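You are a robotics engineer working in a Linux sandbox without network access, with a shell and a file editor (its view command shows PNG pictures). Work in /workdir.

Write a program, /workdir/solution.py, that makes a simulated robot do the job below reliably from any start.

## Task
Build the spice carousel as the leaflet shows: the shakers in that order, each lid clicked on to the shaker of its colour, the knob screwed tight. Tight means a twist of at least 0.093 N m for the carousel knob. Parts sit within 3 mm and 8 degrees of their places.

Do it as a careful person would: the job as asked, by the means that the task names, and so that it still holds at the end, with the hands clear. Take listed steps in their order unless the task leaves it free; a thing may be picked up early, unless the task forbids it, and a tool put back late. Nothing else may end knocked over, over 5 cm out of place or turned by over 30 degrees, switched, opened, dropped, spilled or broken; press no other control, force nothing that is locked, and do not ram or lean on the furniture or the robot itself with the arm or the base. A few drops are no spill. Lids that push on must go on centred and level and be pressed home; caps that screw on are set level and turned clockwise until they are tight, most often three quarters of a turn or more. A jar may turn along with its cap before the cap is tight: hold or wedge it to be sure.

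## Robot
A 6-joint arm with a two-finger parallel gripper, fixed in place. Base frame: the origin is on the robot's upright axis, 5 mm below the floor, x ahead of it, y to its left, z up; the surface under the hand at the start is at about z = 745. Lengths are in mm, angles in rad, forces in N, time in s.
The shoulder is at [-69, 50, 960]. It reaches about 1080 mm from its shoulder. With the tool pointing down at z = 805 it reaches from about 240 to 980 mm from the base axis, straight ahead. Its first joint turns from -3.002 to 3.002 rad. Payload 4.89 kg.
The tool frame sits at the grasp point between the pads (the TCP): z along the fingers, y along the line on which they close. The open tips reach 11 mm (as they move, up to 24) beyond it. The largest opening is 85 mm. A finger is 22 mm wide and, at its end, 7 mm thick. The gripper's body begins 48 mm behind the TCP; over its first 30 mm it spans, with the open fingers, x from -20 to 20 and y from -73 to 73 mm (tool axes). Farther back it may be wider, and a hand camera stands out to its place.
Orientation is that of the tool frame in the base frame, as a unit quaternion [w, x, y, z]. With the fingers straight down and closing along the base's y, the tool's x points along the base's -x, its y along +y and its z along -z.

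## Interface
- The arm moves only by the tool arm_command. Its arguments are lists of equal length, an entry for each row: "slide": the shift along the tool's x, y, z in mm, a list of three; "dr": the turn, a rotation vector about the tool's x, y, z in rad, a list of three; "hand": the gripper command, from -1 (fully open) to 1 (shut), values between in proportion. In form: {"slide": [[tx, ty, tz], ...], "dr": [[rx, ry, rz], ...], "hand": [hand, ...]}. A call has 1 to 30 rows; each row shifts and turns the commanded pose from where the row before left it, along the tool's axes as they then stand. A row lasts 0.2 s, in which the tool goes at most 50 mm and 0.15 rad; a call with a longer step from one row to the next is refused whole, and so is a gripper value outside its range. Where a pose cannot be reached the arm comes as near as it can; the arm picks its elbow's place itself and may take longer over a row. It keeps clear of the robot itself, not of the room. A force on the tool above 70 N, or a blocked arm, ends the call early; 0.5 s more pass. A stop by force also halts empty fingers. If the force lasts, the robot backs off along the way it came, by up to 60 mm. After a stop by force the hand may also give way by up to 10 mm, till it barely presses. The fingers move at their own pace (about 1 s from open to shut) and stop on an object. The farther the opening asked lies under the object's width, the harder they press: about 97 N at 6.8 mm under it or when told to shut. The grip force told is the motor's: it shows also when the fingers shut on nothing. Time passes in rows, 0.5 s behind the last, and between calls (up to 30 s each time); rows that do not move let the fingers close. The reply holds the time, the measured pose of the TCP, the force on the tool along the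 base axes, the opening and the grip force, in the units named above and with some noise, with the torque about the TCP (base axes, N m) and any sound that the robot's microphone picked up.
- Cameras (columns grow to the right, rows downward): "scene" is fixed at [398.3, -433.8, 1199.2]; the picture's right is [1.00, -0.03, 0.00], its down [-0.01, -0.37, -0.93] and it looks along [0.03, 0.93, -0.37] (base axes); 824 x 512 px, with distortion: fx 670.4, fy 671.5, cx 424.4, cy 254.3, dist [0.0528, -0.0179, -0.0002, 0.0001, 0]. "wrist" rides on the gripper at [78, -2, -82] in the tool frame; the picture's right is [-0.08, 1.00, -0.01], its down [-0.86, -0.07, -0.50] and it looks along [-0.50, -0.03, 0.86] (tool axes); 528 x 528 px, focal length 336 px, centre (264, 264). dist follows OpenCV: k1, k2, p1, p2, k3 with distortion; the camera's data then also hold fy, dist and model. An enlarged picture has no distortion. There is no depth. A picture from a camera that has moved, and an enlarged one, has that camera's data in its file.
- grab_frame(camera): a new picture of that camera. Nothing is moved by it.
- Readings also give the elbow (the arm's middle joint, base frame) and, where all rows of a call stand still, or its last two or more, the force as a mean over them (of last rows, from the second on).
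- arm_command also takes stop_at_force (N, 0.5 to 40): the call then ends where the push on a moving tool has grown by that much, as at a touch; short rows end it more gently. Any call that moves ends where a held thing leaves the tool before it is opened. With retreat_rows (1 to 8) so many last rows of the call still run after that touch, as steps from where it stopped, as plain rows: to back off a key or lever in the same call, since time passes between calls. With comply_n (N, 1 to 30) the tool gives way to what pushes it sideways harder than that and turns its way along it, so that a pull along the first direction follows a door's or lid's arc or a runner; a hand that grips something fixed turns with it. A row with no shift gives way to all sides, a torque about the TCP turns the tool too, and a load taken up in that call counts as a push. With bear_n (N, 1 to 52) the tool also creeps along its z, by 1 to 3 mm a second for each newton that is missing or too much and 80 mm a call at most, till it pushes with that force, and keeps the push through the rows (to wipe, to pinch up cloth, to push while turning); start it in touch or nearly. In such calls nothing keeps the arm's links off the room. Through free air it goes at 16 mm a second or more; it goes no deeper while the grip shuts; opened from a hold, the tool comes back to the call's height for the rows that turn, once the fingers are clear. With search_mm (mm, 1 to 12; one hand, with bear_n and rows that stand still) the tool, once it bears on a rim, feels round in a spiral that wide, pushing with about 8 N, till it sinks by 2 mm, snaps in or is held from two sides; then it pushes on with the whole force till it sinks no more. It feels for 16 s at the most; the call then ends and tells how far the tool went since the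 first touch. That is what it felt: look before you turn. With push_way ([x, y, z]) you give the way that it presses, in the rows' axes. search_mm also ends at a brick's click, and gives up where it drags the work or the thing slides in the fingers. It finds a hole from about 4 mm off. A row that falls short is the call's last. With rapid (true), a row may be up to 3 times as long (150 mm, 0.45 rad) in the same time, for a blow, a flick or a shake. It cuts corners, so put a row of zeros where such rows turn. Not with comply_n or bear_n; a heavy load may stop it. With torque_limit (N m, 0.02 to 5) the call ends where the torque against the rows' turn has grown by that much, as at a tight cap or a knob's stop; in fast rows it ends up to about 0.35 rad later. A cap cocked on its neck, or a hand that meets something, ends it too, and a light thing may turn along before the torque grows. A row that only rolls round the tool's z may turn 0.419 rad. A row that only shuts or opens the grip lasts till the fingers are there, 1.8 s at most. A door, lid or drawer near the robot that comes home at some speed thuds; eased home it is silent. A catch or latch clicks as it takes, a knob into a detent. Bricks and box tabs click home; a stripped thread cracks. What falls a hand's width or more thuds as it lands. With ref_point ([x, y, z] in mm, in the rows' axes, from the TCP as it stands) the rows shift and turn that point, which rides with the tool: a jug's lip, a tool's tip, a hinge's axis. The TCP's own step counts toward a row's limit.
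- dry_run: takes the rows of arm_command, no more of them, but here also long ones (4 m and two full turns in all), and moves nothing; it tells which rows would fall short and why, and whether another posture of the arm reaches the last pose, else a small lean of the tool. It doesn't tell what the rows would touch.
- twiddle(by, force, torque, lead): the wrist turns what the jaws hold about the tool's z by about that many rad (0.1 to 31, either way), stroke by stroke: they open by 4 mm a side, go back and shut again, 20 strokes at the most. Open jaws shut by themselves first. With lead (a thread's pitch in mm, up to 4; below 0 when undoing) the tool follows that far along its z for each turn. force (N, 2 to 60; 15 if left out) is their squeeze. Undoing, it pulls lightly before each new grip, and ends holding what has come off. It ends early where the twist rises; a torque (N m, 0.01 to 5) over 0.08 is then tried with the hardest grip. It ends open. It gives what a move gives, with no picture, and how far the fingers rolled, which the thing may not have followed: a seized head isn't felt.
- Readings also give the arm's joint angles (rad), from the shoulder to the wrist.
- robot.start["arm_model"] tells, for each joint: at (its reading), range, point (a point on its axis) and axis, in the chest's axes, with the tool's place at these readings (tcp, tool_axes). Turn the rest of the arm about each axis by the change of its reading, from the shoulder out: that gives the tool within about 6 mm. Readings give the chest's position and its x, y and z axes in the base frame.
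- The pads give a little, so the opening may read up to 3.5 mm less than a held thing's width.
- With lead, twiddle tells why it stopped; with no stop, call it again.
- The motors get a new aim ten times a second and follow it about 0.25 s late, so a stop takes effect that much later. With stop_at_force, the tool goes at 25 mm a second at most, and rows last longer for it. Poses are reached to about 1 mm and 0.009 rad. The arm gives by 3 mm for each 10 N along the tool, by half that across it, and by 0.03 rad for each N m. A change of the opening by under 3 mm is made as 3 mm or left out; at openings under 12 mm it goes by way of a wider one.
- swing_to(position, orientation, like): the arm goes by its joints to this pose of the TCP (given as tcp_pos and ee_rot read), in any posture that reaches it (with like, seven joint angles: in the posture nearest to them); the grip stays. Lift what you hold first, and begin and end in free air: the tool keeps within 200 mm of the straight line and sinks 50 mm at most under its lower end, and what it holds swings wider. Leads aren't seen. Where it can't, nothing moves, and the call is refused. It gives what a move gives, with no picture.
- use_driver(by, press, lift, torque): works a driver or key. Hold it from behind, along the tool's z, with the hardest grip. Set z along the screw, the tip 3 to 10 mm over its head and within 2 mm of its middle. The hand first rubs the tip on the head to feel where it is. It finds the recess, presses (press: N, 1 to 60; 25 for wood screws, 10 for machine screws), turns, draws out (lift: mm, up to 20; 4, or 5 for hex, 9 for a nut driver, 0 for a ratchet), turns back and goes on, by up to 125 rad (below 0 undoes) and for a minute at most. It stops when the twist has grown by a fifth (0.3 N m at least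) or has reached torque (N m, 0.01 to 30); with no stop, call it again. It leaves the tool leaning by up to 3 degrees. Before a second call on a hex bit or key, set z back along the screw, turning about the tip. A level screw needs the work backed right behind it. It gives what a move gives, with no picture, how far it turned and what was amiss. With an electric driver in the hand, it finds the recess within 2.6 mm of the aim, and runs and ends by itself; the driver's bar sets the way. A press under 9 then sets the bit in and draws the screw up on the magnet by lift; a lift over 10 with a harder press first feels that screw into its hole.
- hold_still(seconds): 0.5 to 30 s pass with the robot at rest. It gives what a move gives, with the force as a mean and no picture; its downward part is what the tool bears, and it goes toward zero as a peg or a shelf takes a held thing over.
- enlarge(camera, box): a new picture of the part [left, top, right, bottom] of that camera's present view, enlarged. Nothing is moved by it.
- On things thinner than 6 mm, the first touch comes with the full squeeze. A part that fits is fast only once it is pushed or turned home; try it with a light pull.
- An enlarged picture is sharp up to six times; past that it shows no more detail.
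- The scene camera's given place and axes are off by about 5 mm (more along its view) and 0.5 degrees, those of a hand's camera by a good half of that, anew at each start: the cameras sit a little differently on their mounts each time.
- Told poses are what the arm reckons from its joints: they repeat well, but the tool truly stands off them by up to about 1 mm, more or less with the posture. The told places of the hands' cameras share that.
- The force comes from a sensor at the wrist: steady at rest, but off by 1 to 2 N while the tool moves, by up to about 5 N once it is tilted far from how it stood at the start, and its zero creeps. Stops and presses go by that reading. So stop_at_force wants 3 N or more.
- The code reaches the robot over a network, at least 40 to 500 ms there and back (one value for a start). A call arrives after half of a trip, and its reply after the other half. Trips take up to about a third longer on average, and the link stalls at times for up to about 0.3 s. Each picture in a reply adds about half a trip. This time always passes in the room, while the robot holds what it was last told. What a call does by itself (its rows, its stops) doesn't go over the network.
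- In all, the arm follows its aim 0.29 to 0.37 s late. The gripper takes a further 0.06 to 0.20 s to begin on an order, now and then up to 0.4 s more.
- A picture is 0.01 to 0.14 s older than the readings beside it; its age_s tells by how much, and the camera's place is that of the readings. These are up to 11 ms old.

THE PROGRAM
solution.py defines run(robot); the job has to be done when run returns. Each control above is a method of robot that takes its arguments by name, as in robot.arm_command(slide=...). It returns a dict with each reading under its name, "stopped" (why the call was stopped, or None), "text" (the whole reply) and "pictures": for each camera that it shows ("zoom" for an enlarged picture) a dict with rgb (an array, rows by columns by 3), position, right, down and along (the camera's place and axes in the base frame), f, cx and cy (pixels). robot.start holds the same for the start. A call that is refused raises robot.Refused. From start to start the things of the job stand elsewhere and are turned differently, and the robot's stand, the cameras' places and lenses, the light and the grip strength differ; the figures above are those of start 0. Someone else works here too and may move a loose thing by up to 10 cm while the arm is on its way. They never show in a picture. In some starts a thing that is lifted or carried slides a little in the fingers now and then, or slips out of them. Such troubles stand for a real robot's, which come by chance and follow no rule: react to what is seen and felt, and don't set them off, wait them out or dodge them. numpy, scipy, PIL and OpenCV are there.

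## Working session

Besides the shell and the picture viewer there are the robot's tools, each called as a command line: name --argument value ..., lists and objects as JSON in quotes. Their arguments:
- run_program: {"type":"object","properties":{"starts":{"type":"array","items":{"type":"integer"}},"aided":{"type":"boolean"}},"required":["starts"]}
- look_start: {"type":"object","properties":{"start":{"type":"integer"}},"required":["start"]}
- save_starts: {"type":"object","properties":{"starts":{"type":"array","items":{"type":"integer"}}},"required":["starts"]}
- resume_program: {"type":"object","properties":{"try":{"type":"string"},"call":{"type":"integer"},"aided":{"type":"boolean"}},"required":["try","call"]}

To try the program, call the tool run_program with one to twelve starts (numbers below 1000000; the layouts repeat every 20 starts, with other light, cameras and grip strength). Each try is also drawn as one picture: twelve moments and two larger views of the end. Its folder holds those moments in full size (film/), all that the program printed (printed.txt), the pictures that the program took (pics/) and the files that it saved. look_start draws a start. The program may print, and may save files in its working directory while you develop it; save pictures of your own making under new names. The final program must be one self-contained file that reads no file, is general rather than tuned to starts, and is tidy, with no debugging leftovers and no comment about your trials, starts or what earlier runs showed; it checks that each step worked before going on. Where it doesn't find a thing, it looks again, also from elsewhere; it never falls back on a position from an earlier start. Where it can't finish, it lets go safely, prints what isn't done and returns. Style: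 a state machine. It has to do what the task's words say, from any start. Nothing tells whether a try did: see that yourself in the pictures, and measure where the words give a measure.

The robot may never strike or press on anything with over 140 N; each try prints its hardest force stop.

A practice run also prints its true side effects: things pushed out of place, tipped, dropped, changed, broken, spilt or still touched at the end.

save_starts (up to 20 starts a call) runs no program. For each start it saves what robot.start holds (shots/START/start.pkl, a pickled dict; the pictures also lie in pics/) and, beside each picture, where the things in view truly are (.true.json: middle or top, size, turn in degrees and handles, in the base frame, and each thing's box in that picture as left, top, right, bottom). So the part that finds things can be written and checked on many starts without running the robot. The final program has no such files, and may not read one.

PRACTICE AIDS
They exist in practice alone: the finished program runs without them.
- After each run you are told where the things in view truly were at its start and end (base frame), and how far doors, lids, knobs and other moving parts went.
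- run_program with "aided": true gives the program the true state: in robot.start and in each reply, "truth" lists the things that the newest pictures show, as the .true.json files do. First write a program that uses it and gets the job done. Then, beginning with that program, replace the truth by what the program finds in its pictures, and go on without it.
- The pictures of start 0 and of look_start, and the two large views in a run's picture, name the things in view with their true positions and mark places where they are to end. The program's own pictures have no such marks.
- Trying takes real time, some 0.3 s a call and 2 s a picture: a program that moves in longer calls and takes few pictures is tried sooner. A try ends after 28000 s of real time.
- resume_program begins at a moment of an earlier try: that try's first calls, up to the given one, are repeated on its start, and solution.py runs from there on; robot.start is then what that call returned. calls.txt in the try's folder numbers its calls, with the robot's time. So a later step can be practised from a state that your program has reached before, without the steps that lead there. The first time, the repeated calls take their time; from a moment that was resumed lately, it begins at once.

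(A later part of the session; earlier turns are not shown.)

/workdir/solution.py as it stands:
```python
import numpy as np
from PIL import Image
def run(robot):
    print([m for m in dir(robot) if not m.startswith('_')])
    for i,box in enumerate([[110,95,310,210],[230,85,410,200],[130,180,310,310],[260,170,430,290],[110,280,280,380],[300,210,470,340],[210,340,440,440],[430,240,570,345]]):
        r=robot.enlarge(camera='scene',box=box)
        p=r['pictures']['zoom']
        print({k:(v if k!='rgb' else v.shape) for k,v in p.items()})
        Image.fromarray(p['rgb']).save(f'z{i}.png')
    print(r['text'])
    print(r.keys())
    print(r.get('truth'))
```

View /workdir/v/a.png

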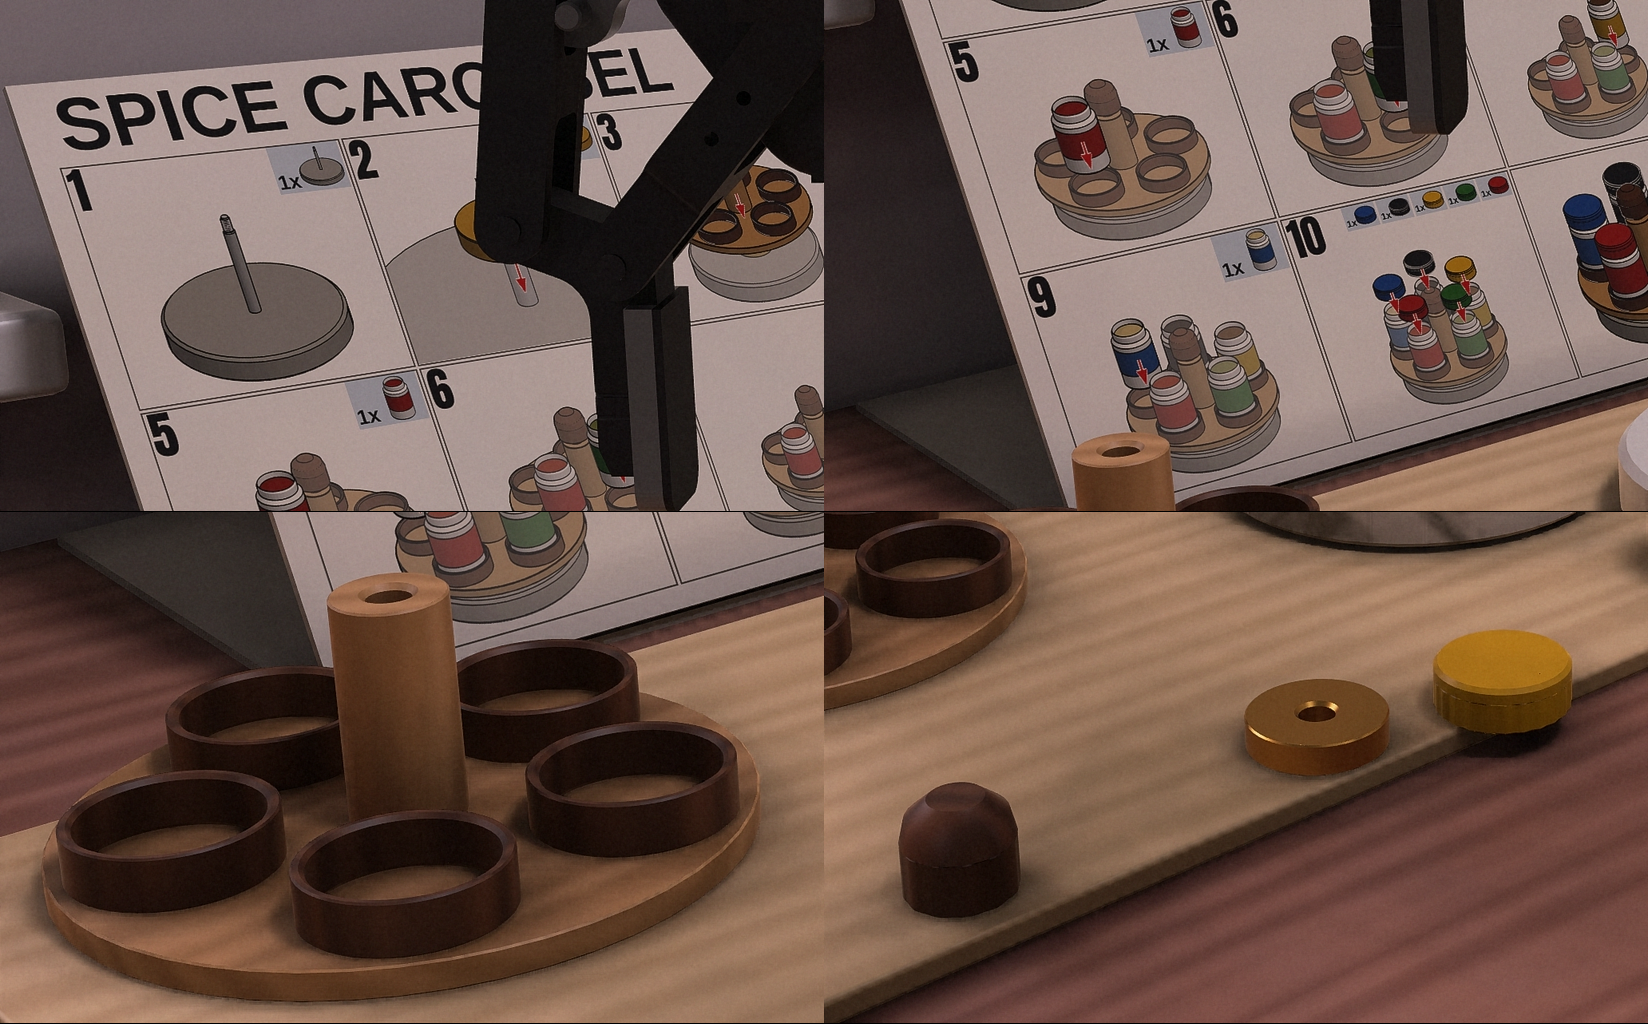

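```bash
cd /workdir && python3 -c "
import json
for s in (9,11,12,19):
  for c in ('scene','wrist'):
    for t in json.load(open(f'shots/{s}/pics/000_{c}.true.json'))['things']:
        if t['name'].split()[-1] in('foot','board','leaflet') or (t['tilt']==90 and c=='scene'): print(s,c,t)
"; python3 -c "
from PIL import Image
W=Image.new('RGB',(1650,1368))
for i in range(12):
    W.paste(Image.open(f'shots/{8+i}/pics/000_scene.png').resize((550,342),Image.LANCZOS),((i%3)*550,(i//3)*342))
W.save('v/a.png')
"
```

```text
9 scene {'name': 'green marjoram shaker', 'centre': [261.0, 341.0, 751.0], 'size': [42.0, 42.0, 65.0], 'yaw': -40.0, 'tilt': 90, 'foot_top_z': [726.0, 775.0], 'box': [323, 351, 382, 399]}
9 scene {'name': 'carousel foot', 'centre': [372.0, 558.0, 797.0], 'size': [151.0, 151.0, 117.0], 'yaw': -40.0, 'tilt': 0, 'foot_top_z': [739.0, 856.0], 'box': [410, 234, 511, 330]}
9 scene {'name': 'carousel parts board', 'centre': [359.0, 543.0, 735.0], 'size': [666.0, 319.0, 8.0], 'yaw': -40.0, 'tilt': 0, 'foot_top_z': [730.0, 739.0], 'box': [247, 219, 711, 487]}
9 scene {'name': 'spice carousel leaflet', 'centre': [533.0, 748.0, 863.0], 'size': [420.0, 193.0, 265.0], 'yaw': -40.0, 'tilt': 0, 'foot_top_z': [730.0, 996.0], 'box': [443, 85, 724, 329]}
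9 wrist {'name': 'carousel foot', 'centre': [372.0, 558.0, 797.0], 'size': [151.0, 151.0, 117.0], 'yaw': -40.0, 'tilt': 0, 'foot_top_z': [739.0, 856.0], 'box': [207, 153, 331, 274]}
9 wrist {'name': 'carousel parts board', 'centre': [359.0, 543.0, 735.0], 'size': [666.0, 319.0, 8.0], 'yaw': -40.0, 'tilt': 0, 'foot_top_z': [730.0, 739.0], 'box': [12, 0, 528, 403]}
9 wrist {'name': 'spice carousel leaflet', 'centre': [533.0, 748.0, 863.0], 'size': [420.0, 193.0, 265.0], 'yaw': -40.0, 'tilt': 0, 'foot_top_z': [730.0, 996.0], 'box': [244, 180, 528, 528]}
11 scene {'name': 'carousel foot', 'centre': [645.0, -22.0, 816.0], 'size': [149.0, 149.0, 115.0], 'yaw': -88.0, 'tilt': 0, 'foot_top_z': [758.0, 874.0], 'box': [431, 223, 528, 314]}
11 scene {'name': 'carousel parts board', 'centre': [627.0, -23.0, 754.0], 'size': [692.0, 298.0, 8.0], 'yaw': -88.0, 'tilt': 0, 'foot_top_z': [750.0, 758.0], 'box': [297, 209, 730, 476]}
11 scene {'name': 'spice carousel leaflet', 'centre': [898.0, -14.0, 883.0], 'size': [420.0, 193.0, 265.0], 'yaw': -89.0, 'tilt': 0, 'foot_top_z': [750.0, 1015.0], 'box': [484, 85, 761, 330]}
11 wrist {'name': 'carousel foot', 'centre': [645.0, -22.0, 816.0], 'size': [149.0, 149.0, 115.0], 'yaw': -88.0, 'tilt': 0, 'foot_top_z': [758.0, 874.0], 'box': [126, 205, 235, 305]}
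11 wrist {'name': 'carousel parts board', 'centre': [627.0, -23.0, 754.0], 'size': [692.0, 298.0, 8.0], 'yaw': -88.0, 'tilt': 0, 'foot_top_z': [750.0, 758.0], 'box': [0, 118, 443, 337]}
11 wrist {'name': 'spice carousel leaflet', 'centre': [898.0, -14.0, 883.0], 'size': [420.0, 193.0, 265.0], 'yaw': -89.0, 'tilt': 0, 'foot_top_z': [750.0, 1015.0], 'box': [49, 332, 354, 528]}
12 scene {'name': 'yellow caraway shaker', 'centre': [417.0, -172.0, 751.0], 'size': [41.0, 41.0, 64.0], 'yaw': 98.0, 'tilt': 90, 'foot_top_z': [730.0, 772.0], 'box': [348, 383, 413, 434]}
12 scene {'name': 'black pepper shaker', 'centre': [848.0, -287.0, 750.0], 'size': [41.0, 41.0, 64.0], 'yaw': -95.0, 'tilt': 90, 'foot_top_z': [726.0, 775.0], 'box': [660, 336, 715, 374]}
12 scene {'name': 'carousel foot', 'centre': [646.0, 15.0, 797.0], 'size': [150.0, 150.0, 116.0], 'yaw': -88.0, 'tilt': 0, 'foot_top_z': [739.0, 855.0], 'box': [380, 257, 478, 348]}
12 scene {'name': 'carousel parts board', 'centre': [626.0, 14.0, 735.0], 'size': [662.0, 312.0, 9.0], 'yaw': -88.0, 'tilt': 0, 'foot_top_z': [730.0, 739.0], 'box': [225, 275, 683, 467]}
12 scene {'name': 'spice carousel leaflet', 'centre': [896.0, 23.0, 863.0], 'size': [420.0, 193.0, 265.0], 'yaw': -88.0, 'tilt': 0, 'foot_top_z': [730.0, 996.0], 'box': [415, 146, 680, 354]}
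12 wrist {'name': 'carousel foot', 'centre': [646.0, 15.0, 797.0], 'size': [150.0, 150.0, 116.0], 'yaw': -88.0, 'tilt': 0, 'foot_top_z': [739.0, 855.0], 'box': [201, 197, 309, 299]}
12 wrist {'name': 'carousel parts board', 'centre': [626.0, 14.0, 735.0], 'size': [662.0, 312.0, 9.0], 'yaw': -88.0, 'tilt': 0, 'foot_top_z': [730.0, 739.0], 'box': [0, 102, 528, 330]}
12 wrist {'name': 'spice carousel leaflet', 'centre': [896.0, 23.0, 863.0], 'size': [420.0, 193.0, 265.0], 'yaw': -88.0, 'tilt': 0, 'foot_top_z': [730.0, 996.0], 'box': [93, 326, 406, 528]}
19 scene {'name': 'carousel foot', 'centre': [642.0, -39.0, 809.0], 'size': [151.0, 151.0, 117.0], 'yaw': -91.0, 'tilt': 0, 'foot_top_z': [750.0, 867.0], 'box': [384, 241, 486, 334]}
19 scene {'name': 'carousel parts board', 'centre': [622.0, -39.0, 746.0], 'size': [683.0, 315.0, 8.0], 'yaw': -91.0, 'tilt': 0, 'foot_top_z': [742.0, 750.0], 'box': [242, 260, 679, 457]}
19 scene {'name': 'spice carousel leaflet', 'centre': [898.0, -41.0, 874.0], 'size': [420.0, 193.0, 265.0], 'yaw': -92.0, 'tilt': 0, 'foot_top_z': [742.0, 1007.0], 'box': [441, 128, 708, 346]}
19 wrist {'name': 'carousel foot', 'centre': [642.0, -39.0, 809.0], 'size': [151.0, 151.0, 117.0], 'yaw': -91.0, 'tilt': 0, 'foot_top_z': [750.0, 867.0], 'box': [52, 154, 187, 280]}
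19 wrist {'name': 'carousel parts board', 'centre': [622.0, -39.0, 746.0], 'size': [683.0, 315.0, 8.0], 'yaw': -91.0, 'tilt': 0, 'foot_top_z': [742.0, 750.0], 'box': [0, 27, 430, 317]}
19 wrist {'name': 'spice carousel leaflet', 'centre': [898.0, -41.0, 874.0], 'size': [420.0, 193.0, 265.0], 'yaw': -92.0, 'tilt': 0, 'foot_top_z': [742.0, 1007.0], 'box': [0, 317, 319, 528]}
```

View /workdir/v/a.png

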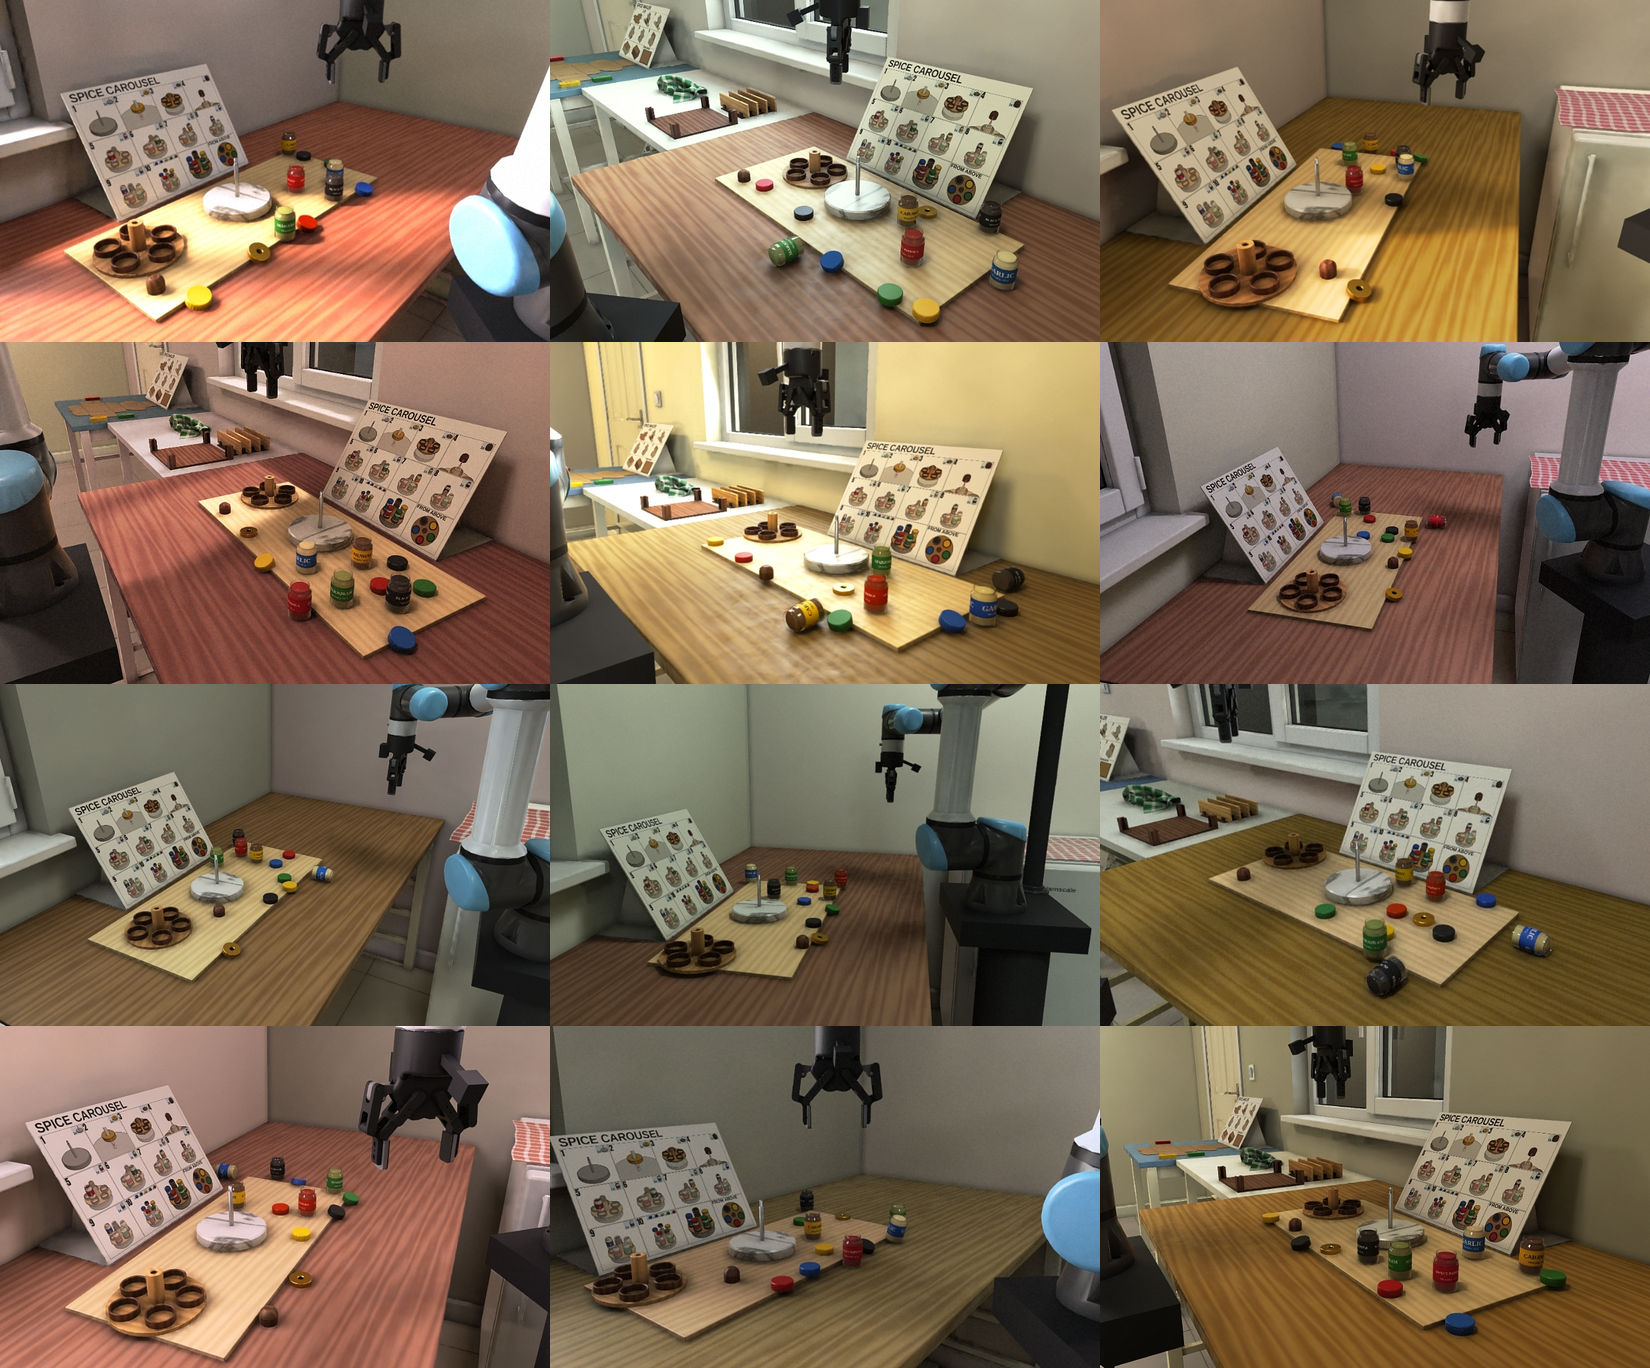

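save_starts --starts '[20,21,29,32,33,38,41,49,58,1001,500009]'

```text
shots/20: start.pkl, pics/000_scene.true.json, pics/000_wrist.true.json
shots/21: start.pkl, pics/000_scene.true.json, pics/000_wrist.true.json
shots/29: start.pkl, pics/000_scene.true.json, pics/000_wrist.true.json
shots/32: start.pkl, pics/000_scene.true.json, pics/000_wrist.true.json
shots/33: start.pkl, pics/000_scene.true.json, pics/000_wrist.true.json
shots/38: start.pkl, pics/000_scene.true.json, pics/000_wrist.true.json
shots/41: start.pkl, pics/000_scene.true.json, pics/000_wrist.true.json
shots/49: start.pkl, pics/000_scene.true.json, pics/000_wrist.true.json
shots/58: start.pkl, pics/000_scene.true.json, pics/000_wrist.true.json
shots/1001: start.pkl, pics/000_scene.true.json, pics/000_wrist.true.json
shots/500009: start.pkl, pics/000_scene.true.json, pics/000_wrist.true.json
```

```bash
cd /workdir && python3 -c "
import json,pickle
for s in (1,21,41,1001,9,29,500009,18,38,58):
    d=pickle.load(open(f'shots/{s}/start.pkl','rb'))
    T={}
    for c in ('scene','wrist'):
        for t in json.load(open(f'shots/{s}/pics/000_{c}.true.json'))['things']: T[t['name']]=t
    w=d['pictures']['wrist']
    print('==',s,d['tcp_pos'],d['pictures']['scene']['position'],w['position']-d['tcp_pos'],w['along'],w['right'],w['f'],w.get('dist'))
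    print('   ','; '.join(f\"{n.split()[0][:3]+n.split()[-1][:3]} {[int(x) for x in t['centre']]}\"+(f' TILT {t[\"tilt\"]}' if t['tilt'] else '') for n,t in list(T.items())[:8]), T['spice turntable']['size'])
"
```

```text
== 1 [331.7, 408.2, 1010.0] [-470.3  700.4 1272.4] [-76.9   4.2  82.9] [ 0.4991  0.0213 -0.8663] [0.0133 0.9994 0.0323] 285.3 None
    bearin [149, 606, 747] TILT 16; spitur [242, 818, 777]; redsha [610, 400, 777]; gresha [340, 399, 757] TILT 90; yelsha [523, 529, 777]; blasha [579, 601, 777]; blusha [753, 431, 757] TILT 90; redlid [342, 486, 753] [162.0, 162.0, 62.0]
== 21 [533.2, 298.8, 1068.6] [-544.9  597.8 1056. ] [-77.3   3.3  80.1] [ 0.3987 -0.0369 -0.9163] [0.0993 0.995  0.0031] 343.4 None
    bearin [150, 606, 747] TILT 16; spitur [243, 818, 777]; redsha [611, 400, 777]; gresha [337, 398, 757] TILT 90; yelsha [524, 529, 777]; blasha [579, 601, 777]; blusha [750, 433, 757] TILT 90; redlid [342, 485, 753] [162.0, 162.0, 62.0]
== 41 [45.1, 453.6, 992.2] [ 668.8 -278.6 1258.9] [-84.6   1.5  82.5] [ 0.4192  0.0029 -0.9079] [-0.0284  0.9995 -0.0099] 311.7 None
    bearin [150, 606, 747] TILT 16; spitur [243, 818, 777]; redsha [611, 400, 777]; gresha [339, 400, 757] TILT 90; yelsha [524, 529, 777]; blasha [579, 601, 777]; blusha [750, 433, 757] TILT 90; redlid [342, 485, 753] [162.0, 162.0, 62.0]
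== 1001 [391.7, 439.2, 1016.1] [ 432.6 -379.8 1093.3] [-81.4   5.3  83.6] [ 0.3721  0.0693 -0.9255] [0.0621 0.9931 0.0994] 332.7 None
    bearin [150, 606, 747] TILT 16; spitur [243, 818, 777]; redsha [611, 400, 777]; gresha [339, 400, 757] TILT 90; yelsha [524, 529, 777]; blasha [579, 601, 777]; blusha [748, 434, 757] TILT 90; redlid [342, 485, 753] [162.0, 162.0, 62.0]
== 9 [335.6, 528.2, 1044.9] [ 466.8 -346.4 1253.3] [-75.9  -3.   83.9] [ 0.4247  0.0702 -0.9026] [-0.0743  0.9964  0.0425] 312.5 None
    bearin [527, 536, 744]; spitur [248, 695, 771]; redsha [495, 362, 771]; gresha [261, 341, 751] TILT 90; yelsha [484, 493, 771]; blasha [651, 493, 771]; blusha [653, 328, 763]; redlid [142, 603, 746] [166.0, 166.0, 64.0]
== 29 [540.8, 147.2, 1045.9] [-439.6  661.6 1204.2] [-82.1   0.5  83.4] [ 0.505  -0.0623 -0.8609] [-0.0547  0.9931 -0.1041] 352.1 None
    bearin [527, 536, 744]; spitur [248, 695, 771]; redsha [495, 362, 771]; gresha [261, 341, 751] TILT 90; yelsha [484, 493, 771]; blasha [651, 493, 771]; blusha [653, 328, 763]; redlid [142, 603, 746] [166.0, 166.0, 64.0]
== 500009 [591.1, 190.4, 1085.6] [ 595.5 -363.5 1087.9] [-81.3   4.2  84.8] [ 0.3829  0.0619 -0.9217] [0.056  0.9943 0.0899] 322.0 None
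    bearin [527, 536, 744]; spitur [248, 695, 771]; redsha [495, 362, 771]; gresha [260, 339, 751] TILT 90; yelsha [484, 493, 771]; blasha [651, 493, 771]; blusha [653, 328, 763]; redlid [142, 603, 746] [166.0, 166.0, 64.0]
== 18 [242.8, 380.9, 1049.1] [-556.4  465.1 1109.7] [-76.6  -4.   82.9] [ 0.4018  0.0467 -0.9146] [0.0299 0.9975 0.0641] 297.0 None
    bearin [688, 316, 757]; spitur [274, 733, 783]; redsha [376, 333, 775]; gresha [618, 182, 775]; yelsha [525, 406, 784]; blasha [809, 408, 775]; blusha [508, 210, 779] TILT 14; redlid [252, 478, 759] [162.0, 162.0, 62.0]
== 38 [428.7, -56.8, 1043.8] [-484.7  765.9 1158.8] [-79.2  -5.   81.6] [ 0.3647  0.0078 -0.931 ] [-0.0347  0.9994 -0.0052] 325.1 None
    bearin [688, 316, 757]; spitur [274, 733, 783]; redsha [376, 333, 775]; gresha [618, 182, 775]; yelsha [525, 406, 784]; blasha [809, 408, 775]; blusha [486, 176, 763] TILT 90; redlid [252, 478, 759] [162.0, 162.0, 62.0]
== 58 [379.8, 243.4, 1068.7] [ 411.9 -450.6 1286.4] [-76.8  -3.3  82.2] [ 0.4686 -0.0259 -0.883 ] [0.0913 0.9956 0.0192] 343.0 None
    bearin [688, 316, 757]; spitur [274, 733, 783]; redsha [376, 333, 775]; gresha [618, 182, 775]; yelsha [525, 406, 784]; blasha [809, 408, 775]; blusha [509, 159, 764] TILT 90; redlid [252, 478, 759] [162.0, 162.0, 62.0]
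```

View /workdir/runs/002_start5/film.png

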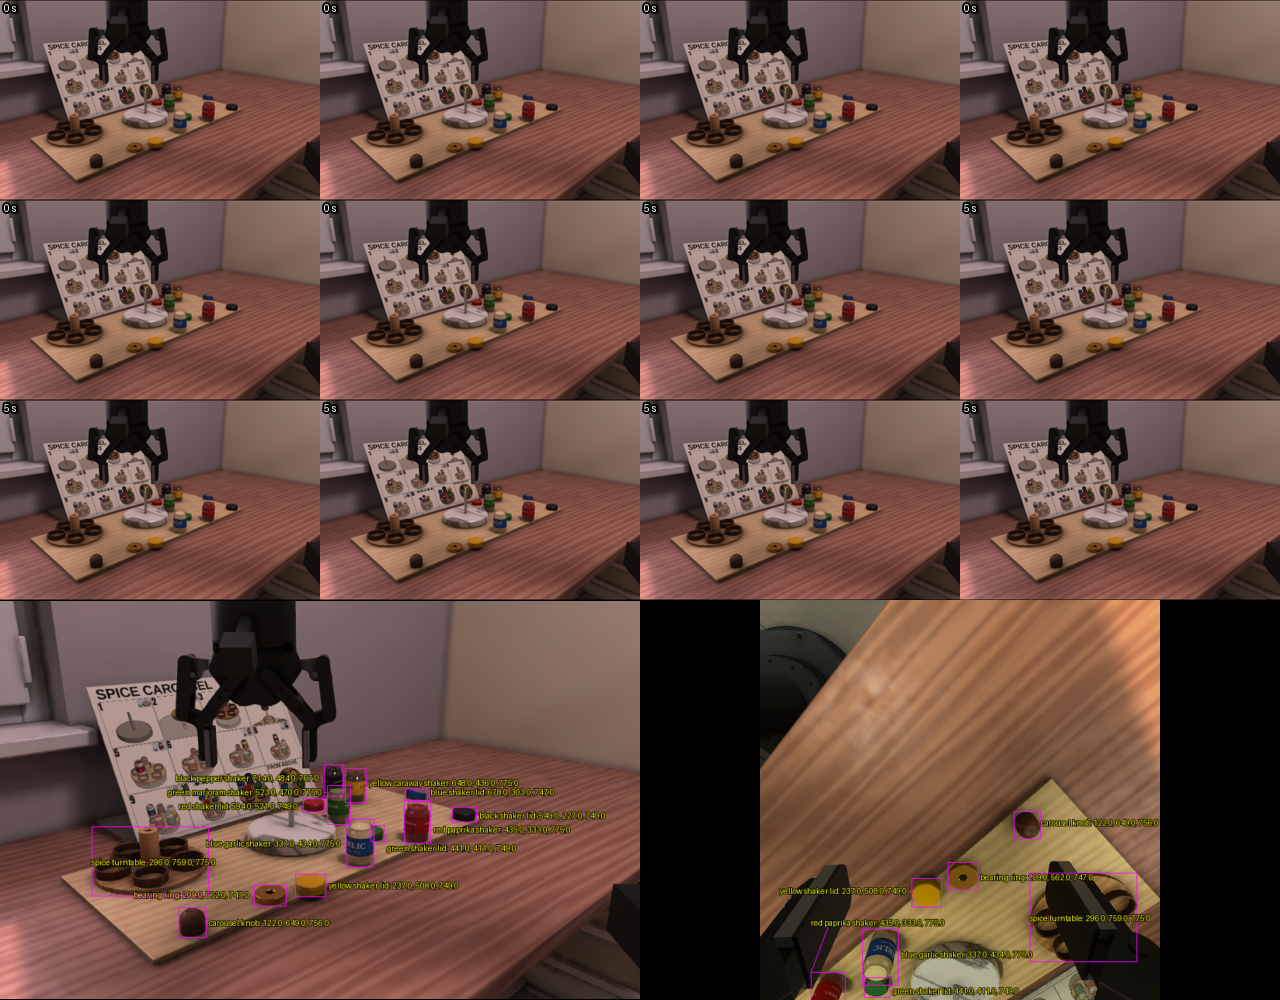

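```bash
cd /workdir && mkdir -p dev && cat > dev/base.py <<'EOF'
import time, pickle
import numpy as np
from scipy.spatial.transform import Rotation as Rot
np.set_printoptions(precision=3,suppress=True,linewidth=200)
def q2R(q): return Rot.from_quat([q[1],q[2],q[3],q[0]]).as_matrix()
def down(yaw):
    c,s=np.cos(yaw),np.sin(yaw)
    return np.array([[-c,-s,0],[-s,c,0],[0,0,-1.]])
class A:
    def __init__(s,robot):
        s.r=robot; s.take(robot.start); s.hand=-1; s.log=[]; s.T={}
        s.tr(robot.start)
    def tr(s,r):
        for t in r.get('truth') or []: s.T[t['name']]=t
    def take(s,r):
        s.last=r; s.p=np.array(r['tcp_pos']); s.R=q2R(r['ee_rot'])
    def cmd(s,slide,dr,hand=None,**k):
        t=time.time()
        r=s.r.arm_command(slide=[list(map(float,x)) for x in slide],dr=[list(map(float,x)) for x in dr],hand=hand or [s.hand]*len(slide),**k)
        s.take(r); s.tr(r); s.dt=time.time()-t
        return r
    def go(s,p,R=None,step=40,**k):
        R=s.R if R is None else R
        p=np.array(p,float)
        rv=Rot.from_matrix(s.R.T@R).as_rotvec(); d=p-s.p
        n=int(min(30,max(1,np.ceil(np.linalg.norm(d)/step),np.ceil(np.linalg.norm(rv)/0.14))))
        sl=[(s.R@Rot.from_rotvec(rv*i/n).as_matrix()).T@d/n for i in range(n)]
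        r=s.cmd(sl,[rv/n]*n,**k)
        print('go',p,'err',s.p-p,Rot.from_matrix(s.R@R.T).as_rotvec(),'F',r['wrist_force'],'w',r['gripper_width'],r['stopped'],'t',r['clock'],round(s.dt,1))
        return r
    def pic(s,tag,box=None,cam='wrist'):
        t=time.time()
        r=s.r.grab_frame(camera=cam) if box is None else s.r.enlarge(camera=cam,box=box)
        p=dict(list(r['pictures'].values())[0]); s.tr(r)
        s.log.append(dict(tag=tag,pic=p,p=s.p,R=s.R,truth=dict(s.T),w=s.last['gripper_width']))
        return p
    def save(s): pickle.dump(s.log,open('log.pkl','wb'))
def proj(p,X):
    d=np.array(X)-p['position']; z=d@p['along']
    return np.array([p['cx']+p['f']*(d@p['right'])/z,p['cy']+p['f']*(d@p['down'])/z]),z
def boxat(p,X,r):
    u,z=proj(p,X); h=min(264,max(44,p['f']*r/z)); u=np.clip(u,h,528-h)
    return [int(u[0]-h),int(u[1]-h),int(u[0]-h)+int(2*h),int(u[1]-h)+int(2*h)]
EOF
cat dev/base.py > solution.py; cat >> solution.py <<'EOF'
def run(robot):
    a=A(robot)
    F=np.array(a.T['carousel foot']['centre']); yaw=np.radians(a.T['carousel foot']['yaw']+90)
    z0=a.T['carousel foot']['foot_top_z'][0]
    v=np.array([np.cos(yaw),np.sin(yaw),0]); u=np.array([v[1],-v[0],0]); F[2]=z0; Z=np.array([0,0,1.])
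    R=down(yaw)
    r=a.go(F-60*v+380*Z,R); print(r['text'],list(r.keys()),list(r['pictures'].keys()), type(r['pictures']))
    a.go(F-60*v+380*Z,R)
    a.cmd([[0,0,0]]*2,[[0,0,0]]*2); print(a.p,a.dt)
    a.cmd([[0,0,0]]*2,[[0,0,0]]*2); print(a.p,a.last['text'])
    for d in (0.3,0.3,0.3,-0.3,-0.3,-0.3):
        a.cmd([[d,0,0]],[[0,0,0]]); print(R.T@(a.p-F))
    t=time.time(); p=a.pic('mid'); print('pic',time.time()-t)
    a.go(F-60*v+380*Z+250*u,R); a.pic('right')
    a.go(F-60*v+380*Z-250*u,R); a.pic('left')
    for name,rad,h in (('spice turntable',100,170),('carousel knob',30,110),('black shaker lid',40,110),('green marjoram shaker',55,130),('red paprika shaker',50,150),('bearing ring',40,150),('carousel foot',100,190)):
        c=np.array(a.T[name]['centre'])
        a.go([a.p[0],a.p[1],max(a.p[2],z0+170)],R)
        for k,off in enumerate((60*v,-50*v)):
            q=c+off; q[2]=z0+h
            a.go(q,R); p=a.pic(name+'_w%d'%k); a.pic(name+'_z%d'%k,boxat(p,c,rad))
    a.go(F+60*v+260*Z,Rot.from_rotvec(u*0.7).as_matrix()@R); a.pic('leaf')
    a.save()
EOF
```

```text
(no output)
```

run_program --starts '[9]' --aided true

```text
start 9: the program ran to its end; ended at 75 s after 66 calls; force stops 0; side effects: none; picture: runs/004_start9/film.png
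truly, at the start (base frame, mm): bearing ring middle [527.0, 536.0, 744.0], turned 115.0 degrees; spice turntable middle [248.0, 695.0, 771.0], turned 24.0 degrees; red paprika shaker middle [495.0, 362.0, 771.0], turned 51.0 degrees; green marjoram shaker middle [261.0, 341.0, 751.0], turned -40.0 degrees; yellow caraway shaker middle [484.0, 493.0, 771.0], turned -64.0 degrees; black pepper shaker middle [651.0, 493.0, 771.0], turned 127.0 degrees; blue garlic shaker middle [653.0, 328.0, 763.0], turned -121.0 degrees; red shaker lid middle [142.0, 603.0, 746.0], turned -146.0 degrees; green shaker lid middle [461.0, 254.0, 746.0], turned -58.0 degrees; yellow shaker lid middle [519.0, 225.0, 746.0], turned 47.0 degrees; black shaker lid middle [264.0, 488.0, 746.0], turned -102.0 degrees; blue shaker lid middle [351.0, 331.0, 744.0], turned -176.0 degrees; carousel knob middle [80.0, 635.0, 752.0], turned 40.0 degrees; carousel foot middle [372.0, 558.0, 797.0], turned -40.0 degrees; carousel parts board middle [359.0, 543.0, 735.0], turned -40.0 degrees; spice carousel leaflet middle [533.0, 748.0, 863.0], turned -40.0 degrees
truly, at the end (base frame, mm): bearing ring middle [527.0, 536.0, 744.0], turned 115.0 degrees; spice turntable middle [248.0, 695.0, 771.0], turned 24.0 degrees; red paprika shaker middle [495.0, 362.0, 771.0], turned 51.0 degrees; green marjoram shaker middle [261.0, 341.0, 751.0], turned -40.0 degrees; yellow caraway shaker middle [484.0, 493.0, 771.0], turned -64.0 degrees; black pepper shaker middle [651.0, 493.0, 771.0], turned 127.0 degrees; blue garlic shaker middle [653.0, 328.0, 763.0], turned -121.0 degrees; red shaker lid middle [142.0, 603.0, 746.0], turned -146.0 degrees; green shaker lid middle [461.0, 254.0, 746.0], turned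 -58.0 degrees; yellow shaker lid middle [519.0, 225.0, 746.0], turned 47.0 degrees; black shaker lid middle [264.0, 488.0, 746.0], turned -102.0 degrees; blue shaker lid middle [351.0, 331.0, 744.0], turned -176.0 degrees; carousel knob middle [80.0, 635.0, 752.0], turned 40.0 degrees; carousel foot middle [372.0, 558.0, 797.0], turned -40.0 degrees; spice carousel leaflet middle [533.0, 748.0, 863.0], turned -40.0 degrees; carousel parts board middle [359.0, 543.0, 735.0], turned -40.0 degrees
 -1.0, 1.3] w 85.3 None t 21.9 0.7
go [286.567 740.963 909.   ] err [ 0.133 -1.563 -0.8  ] [ 0.     0.004 -0.001] F [-0.2, -1.1, 1.2] w 85.3 None t 24.3 1.3
go [215.861 656.698 909.   ] err [-0.961 -0.298  0.1  ] [-0.004  0.     0.001] F [-0.3, -0.5, 0.2] w 85.3 None t 27.1 1.0
go [214.9 656.4 909.1] err [0.2 0.2 0.4] [-0.004  0.     0.001] F [0.2, -0.3, 0.2] w 85.3 None t 29.3 0.7
go [118.567 680.963 849.   ] err [-0.367  0.737  0.4  ] [ 0.002 -0.008  0.001] F [0.5, -0.8, -0.3] w 85.3 None t 30.9 0.8
go [ 47.861 596.698 849.   ] err [ 0.639 -0.098 -0.7  ] [0.005 0.003 0.001] F [0.4, -1.1, 0.6] w 85.3 None t 33.5 0.9
go [ 48.5 596.6 909. ] err [0.1 1.  0.7] [-0.003  0.001 -0.01 ] F [0.2, -1.0, 0.5] w 85.3 None t 35.9 0.8
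go [302.567 533.963 849.   ] err [ 0.233  0.837 -0.9  ] [-0.005  0.006  0.001] F [-0.1, -0.5, 0.7] w 85.3 None t 38.2 1.3
go [231.861 449.698 849.   ] err [-0.561 -0.298 -0.9  ] [ 0.006 -0.004  0.001] F [-0.2, -1.0, 0.5] w 85.3 None t 40.8 0.9
go [231.3 449.4 909. ] err [-0.1  0.2  0.3] [-0.004  0.003  0.001] F [-0.2, -0.9, 0.4] w 85.3 None t 43.2 0.8
go [299.567 386.963 869.   ] err [ 1.633 -0.163  0.3  ] [0.    0.    0.001] F [0.0, -1.3, 0.5] w 85.3 None t 44.8 0.9
go [228.861 302.698 869.   ] err [-0.961  0.102 -1.   ] [ 0.003 -0.005  0.001] F [0.0, -0.3, 0.1] w 85.3 None t 47.4 1.0
go [227.9 302.8 909. ] err [-0.1 -0.2  0.8] [-0.001  0.002 -0.001] F [-0.1, -0.8, 0.6] w 85.3 None t 49.7 0.8
go [533.567 407.963 889.   ] err [ 0.533 -0.063 -1.2  ] [-0.003  0.007  0.001] F [0.1, -0.7, -0.5] w 85.3 None t 52.5 1.5
go [462.861 323.698 889.   ] err [-0.661  0.302 -0.5  ] [ 0.003 -0.007  0.001] F [0.2, -0.6, 0.6] w 85.3 None t 55.3 1.0
go [462.2 324.  909. ] err [-0.2  0.   0.4] [0.002 0.001 0.001] F [0.0, -0.5, 1.0] w 85.3 None t 57.5 0.7
go [565.567 581.963 889.   ] err [ 1.033 -1.063 -0.7  ] [-0.002  0.004  0.001] F [-0.1, -1.0, 0.5] w 85.3 None t 59.9 1.5
go [494.861 497.698 889.   ] err [-0.361 -0.098 -0.6  ] [-0.002 -0.001 -0.008] F [-0.2, -0.7, 0.8] w 85.3 None t 62.4 0.9
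go [494.5 497.6 909. ] err [0.1 0.5 0.7] [-0.004  0.     0.001] F [0.4, -0.4, -0.1] w 85.3 None t 64.6 0.7
go [410.567 603.963 929.   ] err [ 0.133 -0.963  0.4  ] [ 0.007 -0.006  0.001] F [0.4, -0.7, -0.5] w 85.3 None t 67.2 1.4
go [339.861 519.698 929.   ] err [-0.361  1.402  0.   ] [-0.002  0.004  0.001] F [0.7, -0.4, 0.6] w 85.3 None t 70.7 1.6
go [410.567 603.963 999.   ] err [ 0.333 -0.263  0.4  ] [ 0.    -0.001  0.   ] F [-1.2, -1.3, -0.2] w 85.3 None t 73.9 1.3
```

```bash
cd /workdir && head -42 runs/004_start9/printed.txt | cut -c1-330; ls runs/004_start9/pics | wc -l; head -5 runs/004_start9/calls.txt | cut -c1-200; cat > dev/mont.py <<'EOF'
from PIL import Image
import numpy as np
def mont(ims,path,cols=3,size=528):
    rows=(len(ims)+cols-1)//cols
    W=Image.new('RGB',(cols*size,rows*size))
    for i,m in enumerate(ims):
        m=Image.fromarray(np.asarray(m)); m.thumbnail((size,size),Image.LANCZOS)
        W.paste(m,((i%cols)*size,(i//cols)*size))
    W.save(path)
EOF
cd dev; python3 -c "
import pickle
from mont import mont
L=pickle.load(open('../runs/004_start9/log.pkl','rb'))
D={l['tag']:l['pic']['rgb'] for l in L}
mont([D[k] for k in ('left','mid','right','leaf','black shaker lid_w0','black shaker lid_w1')],'../v/a.png')
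mont([v for k,v in D.items() if '_z' in k],'../v/b.png',4,400)
"
```

```text
go [ 333.433  512.037 1119.   ] err [-0.533  0.663 -0.4  ] [-0.005 -0.004  0.001] F [-0.6, -0.2, 0.1] w 85.3 None t 2.2 1.2
clock: 2.2
tcp_pos: [332.9, 512.7, 1118.6]
ee_rot: [0.001, -0.423, 0.906, -0.003]
wrist_force: [-0.6, -0.2, 0.1]
torque: [0.01, -0.08, 0.0]
gripper_width: 85.3
gripper_force: 0.0
joint angles: [0.852, 0.175, 0.0, 1.442, 1.616, 1.578, -0.021]
elbow: [102.9, 60.2, 1378.8]
joints allow a turn about the tool's z of: [2.967, -2.967]
chest position: [0.1, -0.1, 959.9]
chest axes: [[1.0, 0.0, 0.0], [0.0, 1.0, 0.0], [0.0, 0.0, 1.0]] ['stopped', 'text', 'clock', 'tcp_pos', 'ee_rot', 'wrist_force', 'torque', 'gripper_width', 'gripper_force', 'joint angles', 'elbow', "joints allow a turn about the tool's z of", 'chest position', 'chest axes', 'truth', 'pictures'] [] <class 'dict'>
go [ 333.433  512.037 1119.   ] err [-0.133 -0.137  0.   ] [ 0.002  0.005 -0.004] F [-0.7, -0.3, 0.3] w 85.3 None t 3.4 0.6
[ 333.3  512.  1119. ] 0.6625247001647949
[ 333.3  512.  1119. ] clock: 6.1
tcp_pos: [333.3, 512.0, 1119.0]
ee_rot: [-0.002, -0.422, 0.907, 0.002]
wrist_force: [-0.6, -0.2, 0.4]
mean force: [-0.69, -0.3, 0.33]
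torque: [0.02, -0.09, 0.0]
gripper_width: 85.3
gripper_force: 0.1
joint angles: [0.845, 0.173, 0.0, 1.442, 1.614, 1.566, -0.024]
elbow: [102.9, 59.0, 1379.1]
joints allow a turn about the tool's z of: [2.967, -2.967]
chest position: [0.1, -0.1, 959.9]
chest axes: [[1.0, 0.0, 0.0], [0.0, 1.0, 0.0], [0.0, 0.0, 1.0]]
[  60.126   -0.063 -380.   ]
[  60.457   -0.602 -380.1  ]
[  60.457   -0.602 -380.1  ]
[  60.457   -0.602 -380.1  ]
[  60.457   -0.602 -380.1  ]
[  60.457   -0.602 -380.1  ]
pic 0.6005005836486816
go [ 524.944  351.34  1119.   ] err [0.056 0.46  0.2  ] [ 0.     0.    -0.002] F [0.0, -0.5, 0.7] w 85.3 None t 16.0 1.3
go [ 141.922  672.734 1119.   ] err [-0.822 -0.834 -0.4  ] [-0.003 -0.004 -0.002] F [0.7, -0.9, 0.8] w 85.3 None t 20.3 2.1
go [ 141.1  671.9 1118.6] err [ 0.5 -0.2  0.3] [ 0.009 -0.     0.007] F [0.2, -1.0, 1.3] w 85.3 None t 21.9 0.7
go [286.567 740.963 909.   ] err [ 0.133 -1.563 -0.8  ] [ 0.     0.004 -0.001] F [-0.2, -1.1, 1.2] w 85.3 None t 24.3 1.3
go [215.861 656.698 909.   ] err [-0.961 -0.298  0.1  ] [-0.004  0.     0.001] F [-0.3, -0.5, 0.2] w 85.3 None t 27.1 1.0
go [214.9 656.4 909.1] err [0.2 0.2 0.4] [-0.004  0.     0.001] F [0.2, -0.3, 0.2] w 85.3 None t 29.3 0.7
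go [118.567 680.963 849.   ] err [-0.367  0.737  0.4  ] [ 0.002 -0.008  0.001] F [0.5, -0.8, -0.3] w 85.3 None t 30.9 0.8
68
1 2.2 s arm_command
2 3.4 s arm_command
3 4.8 s arm_command
4 6.1 s arm_command
5 7.3 s arm_command
```

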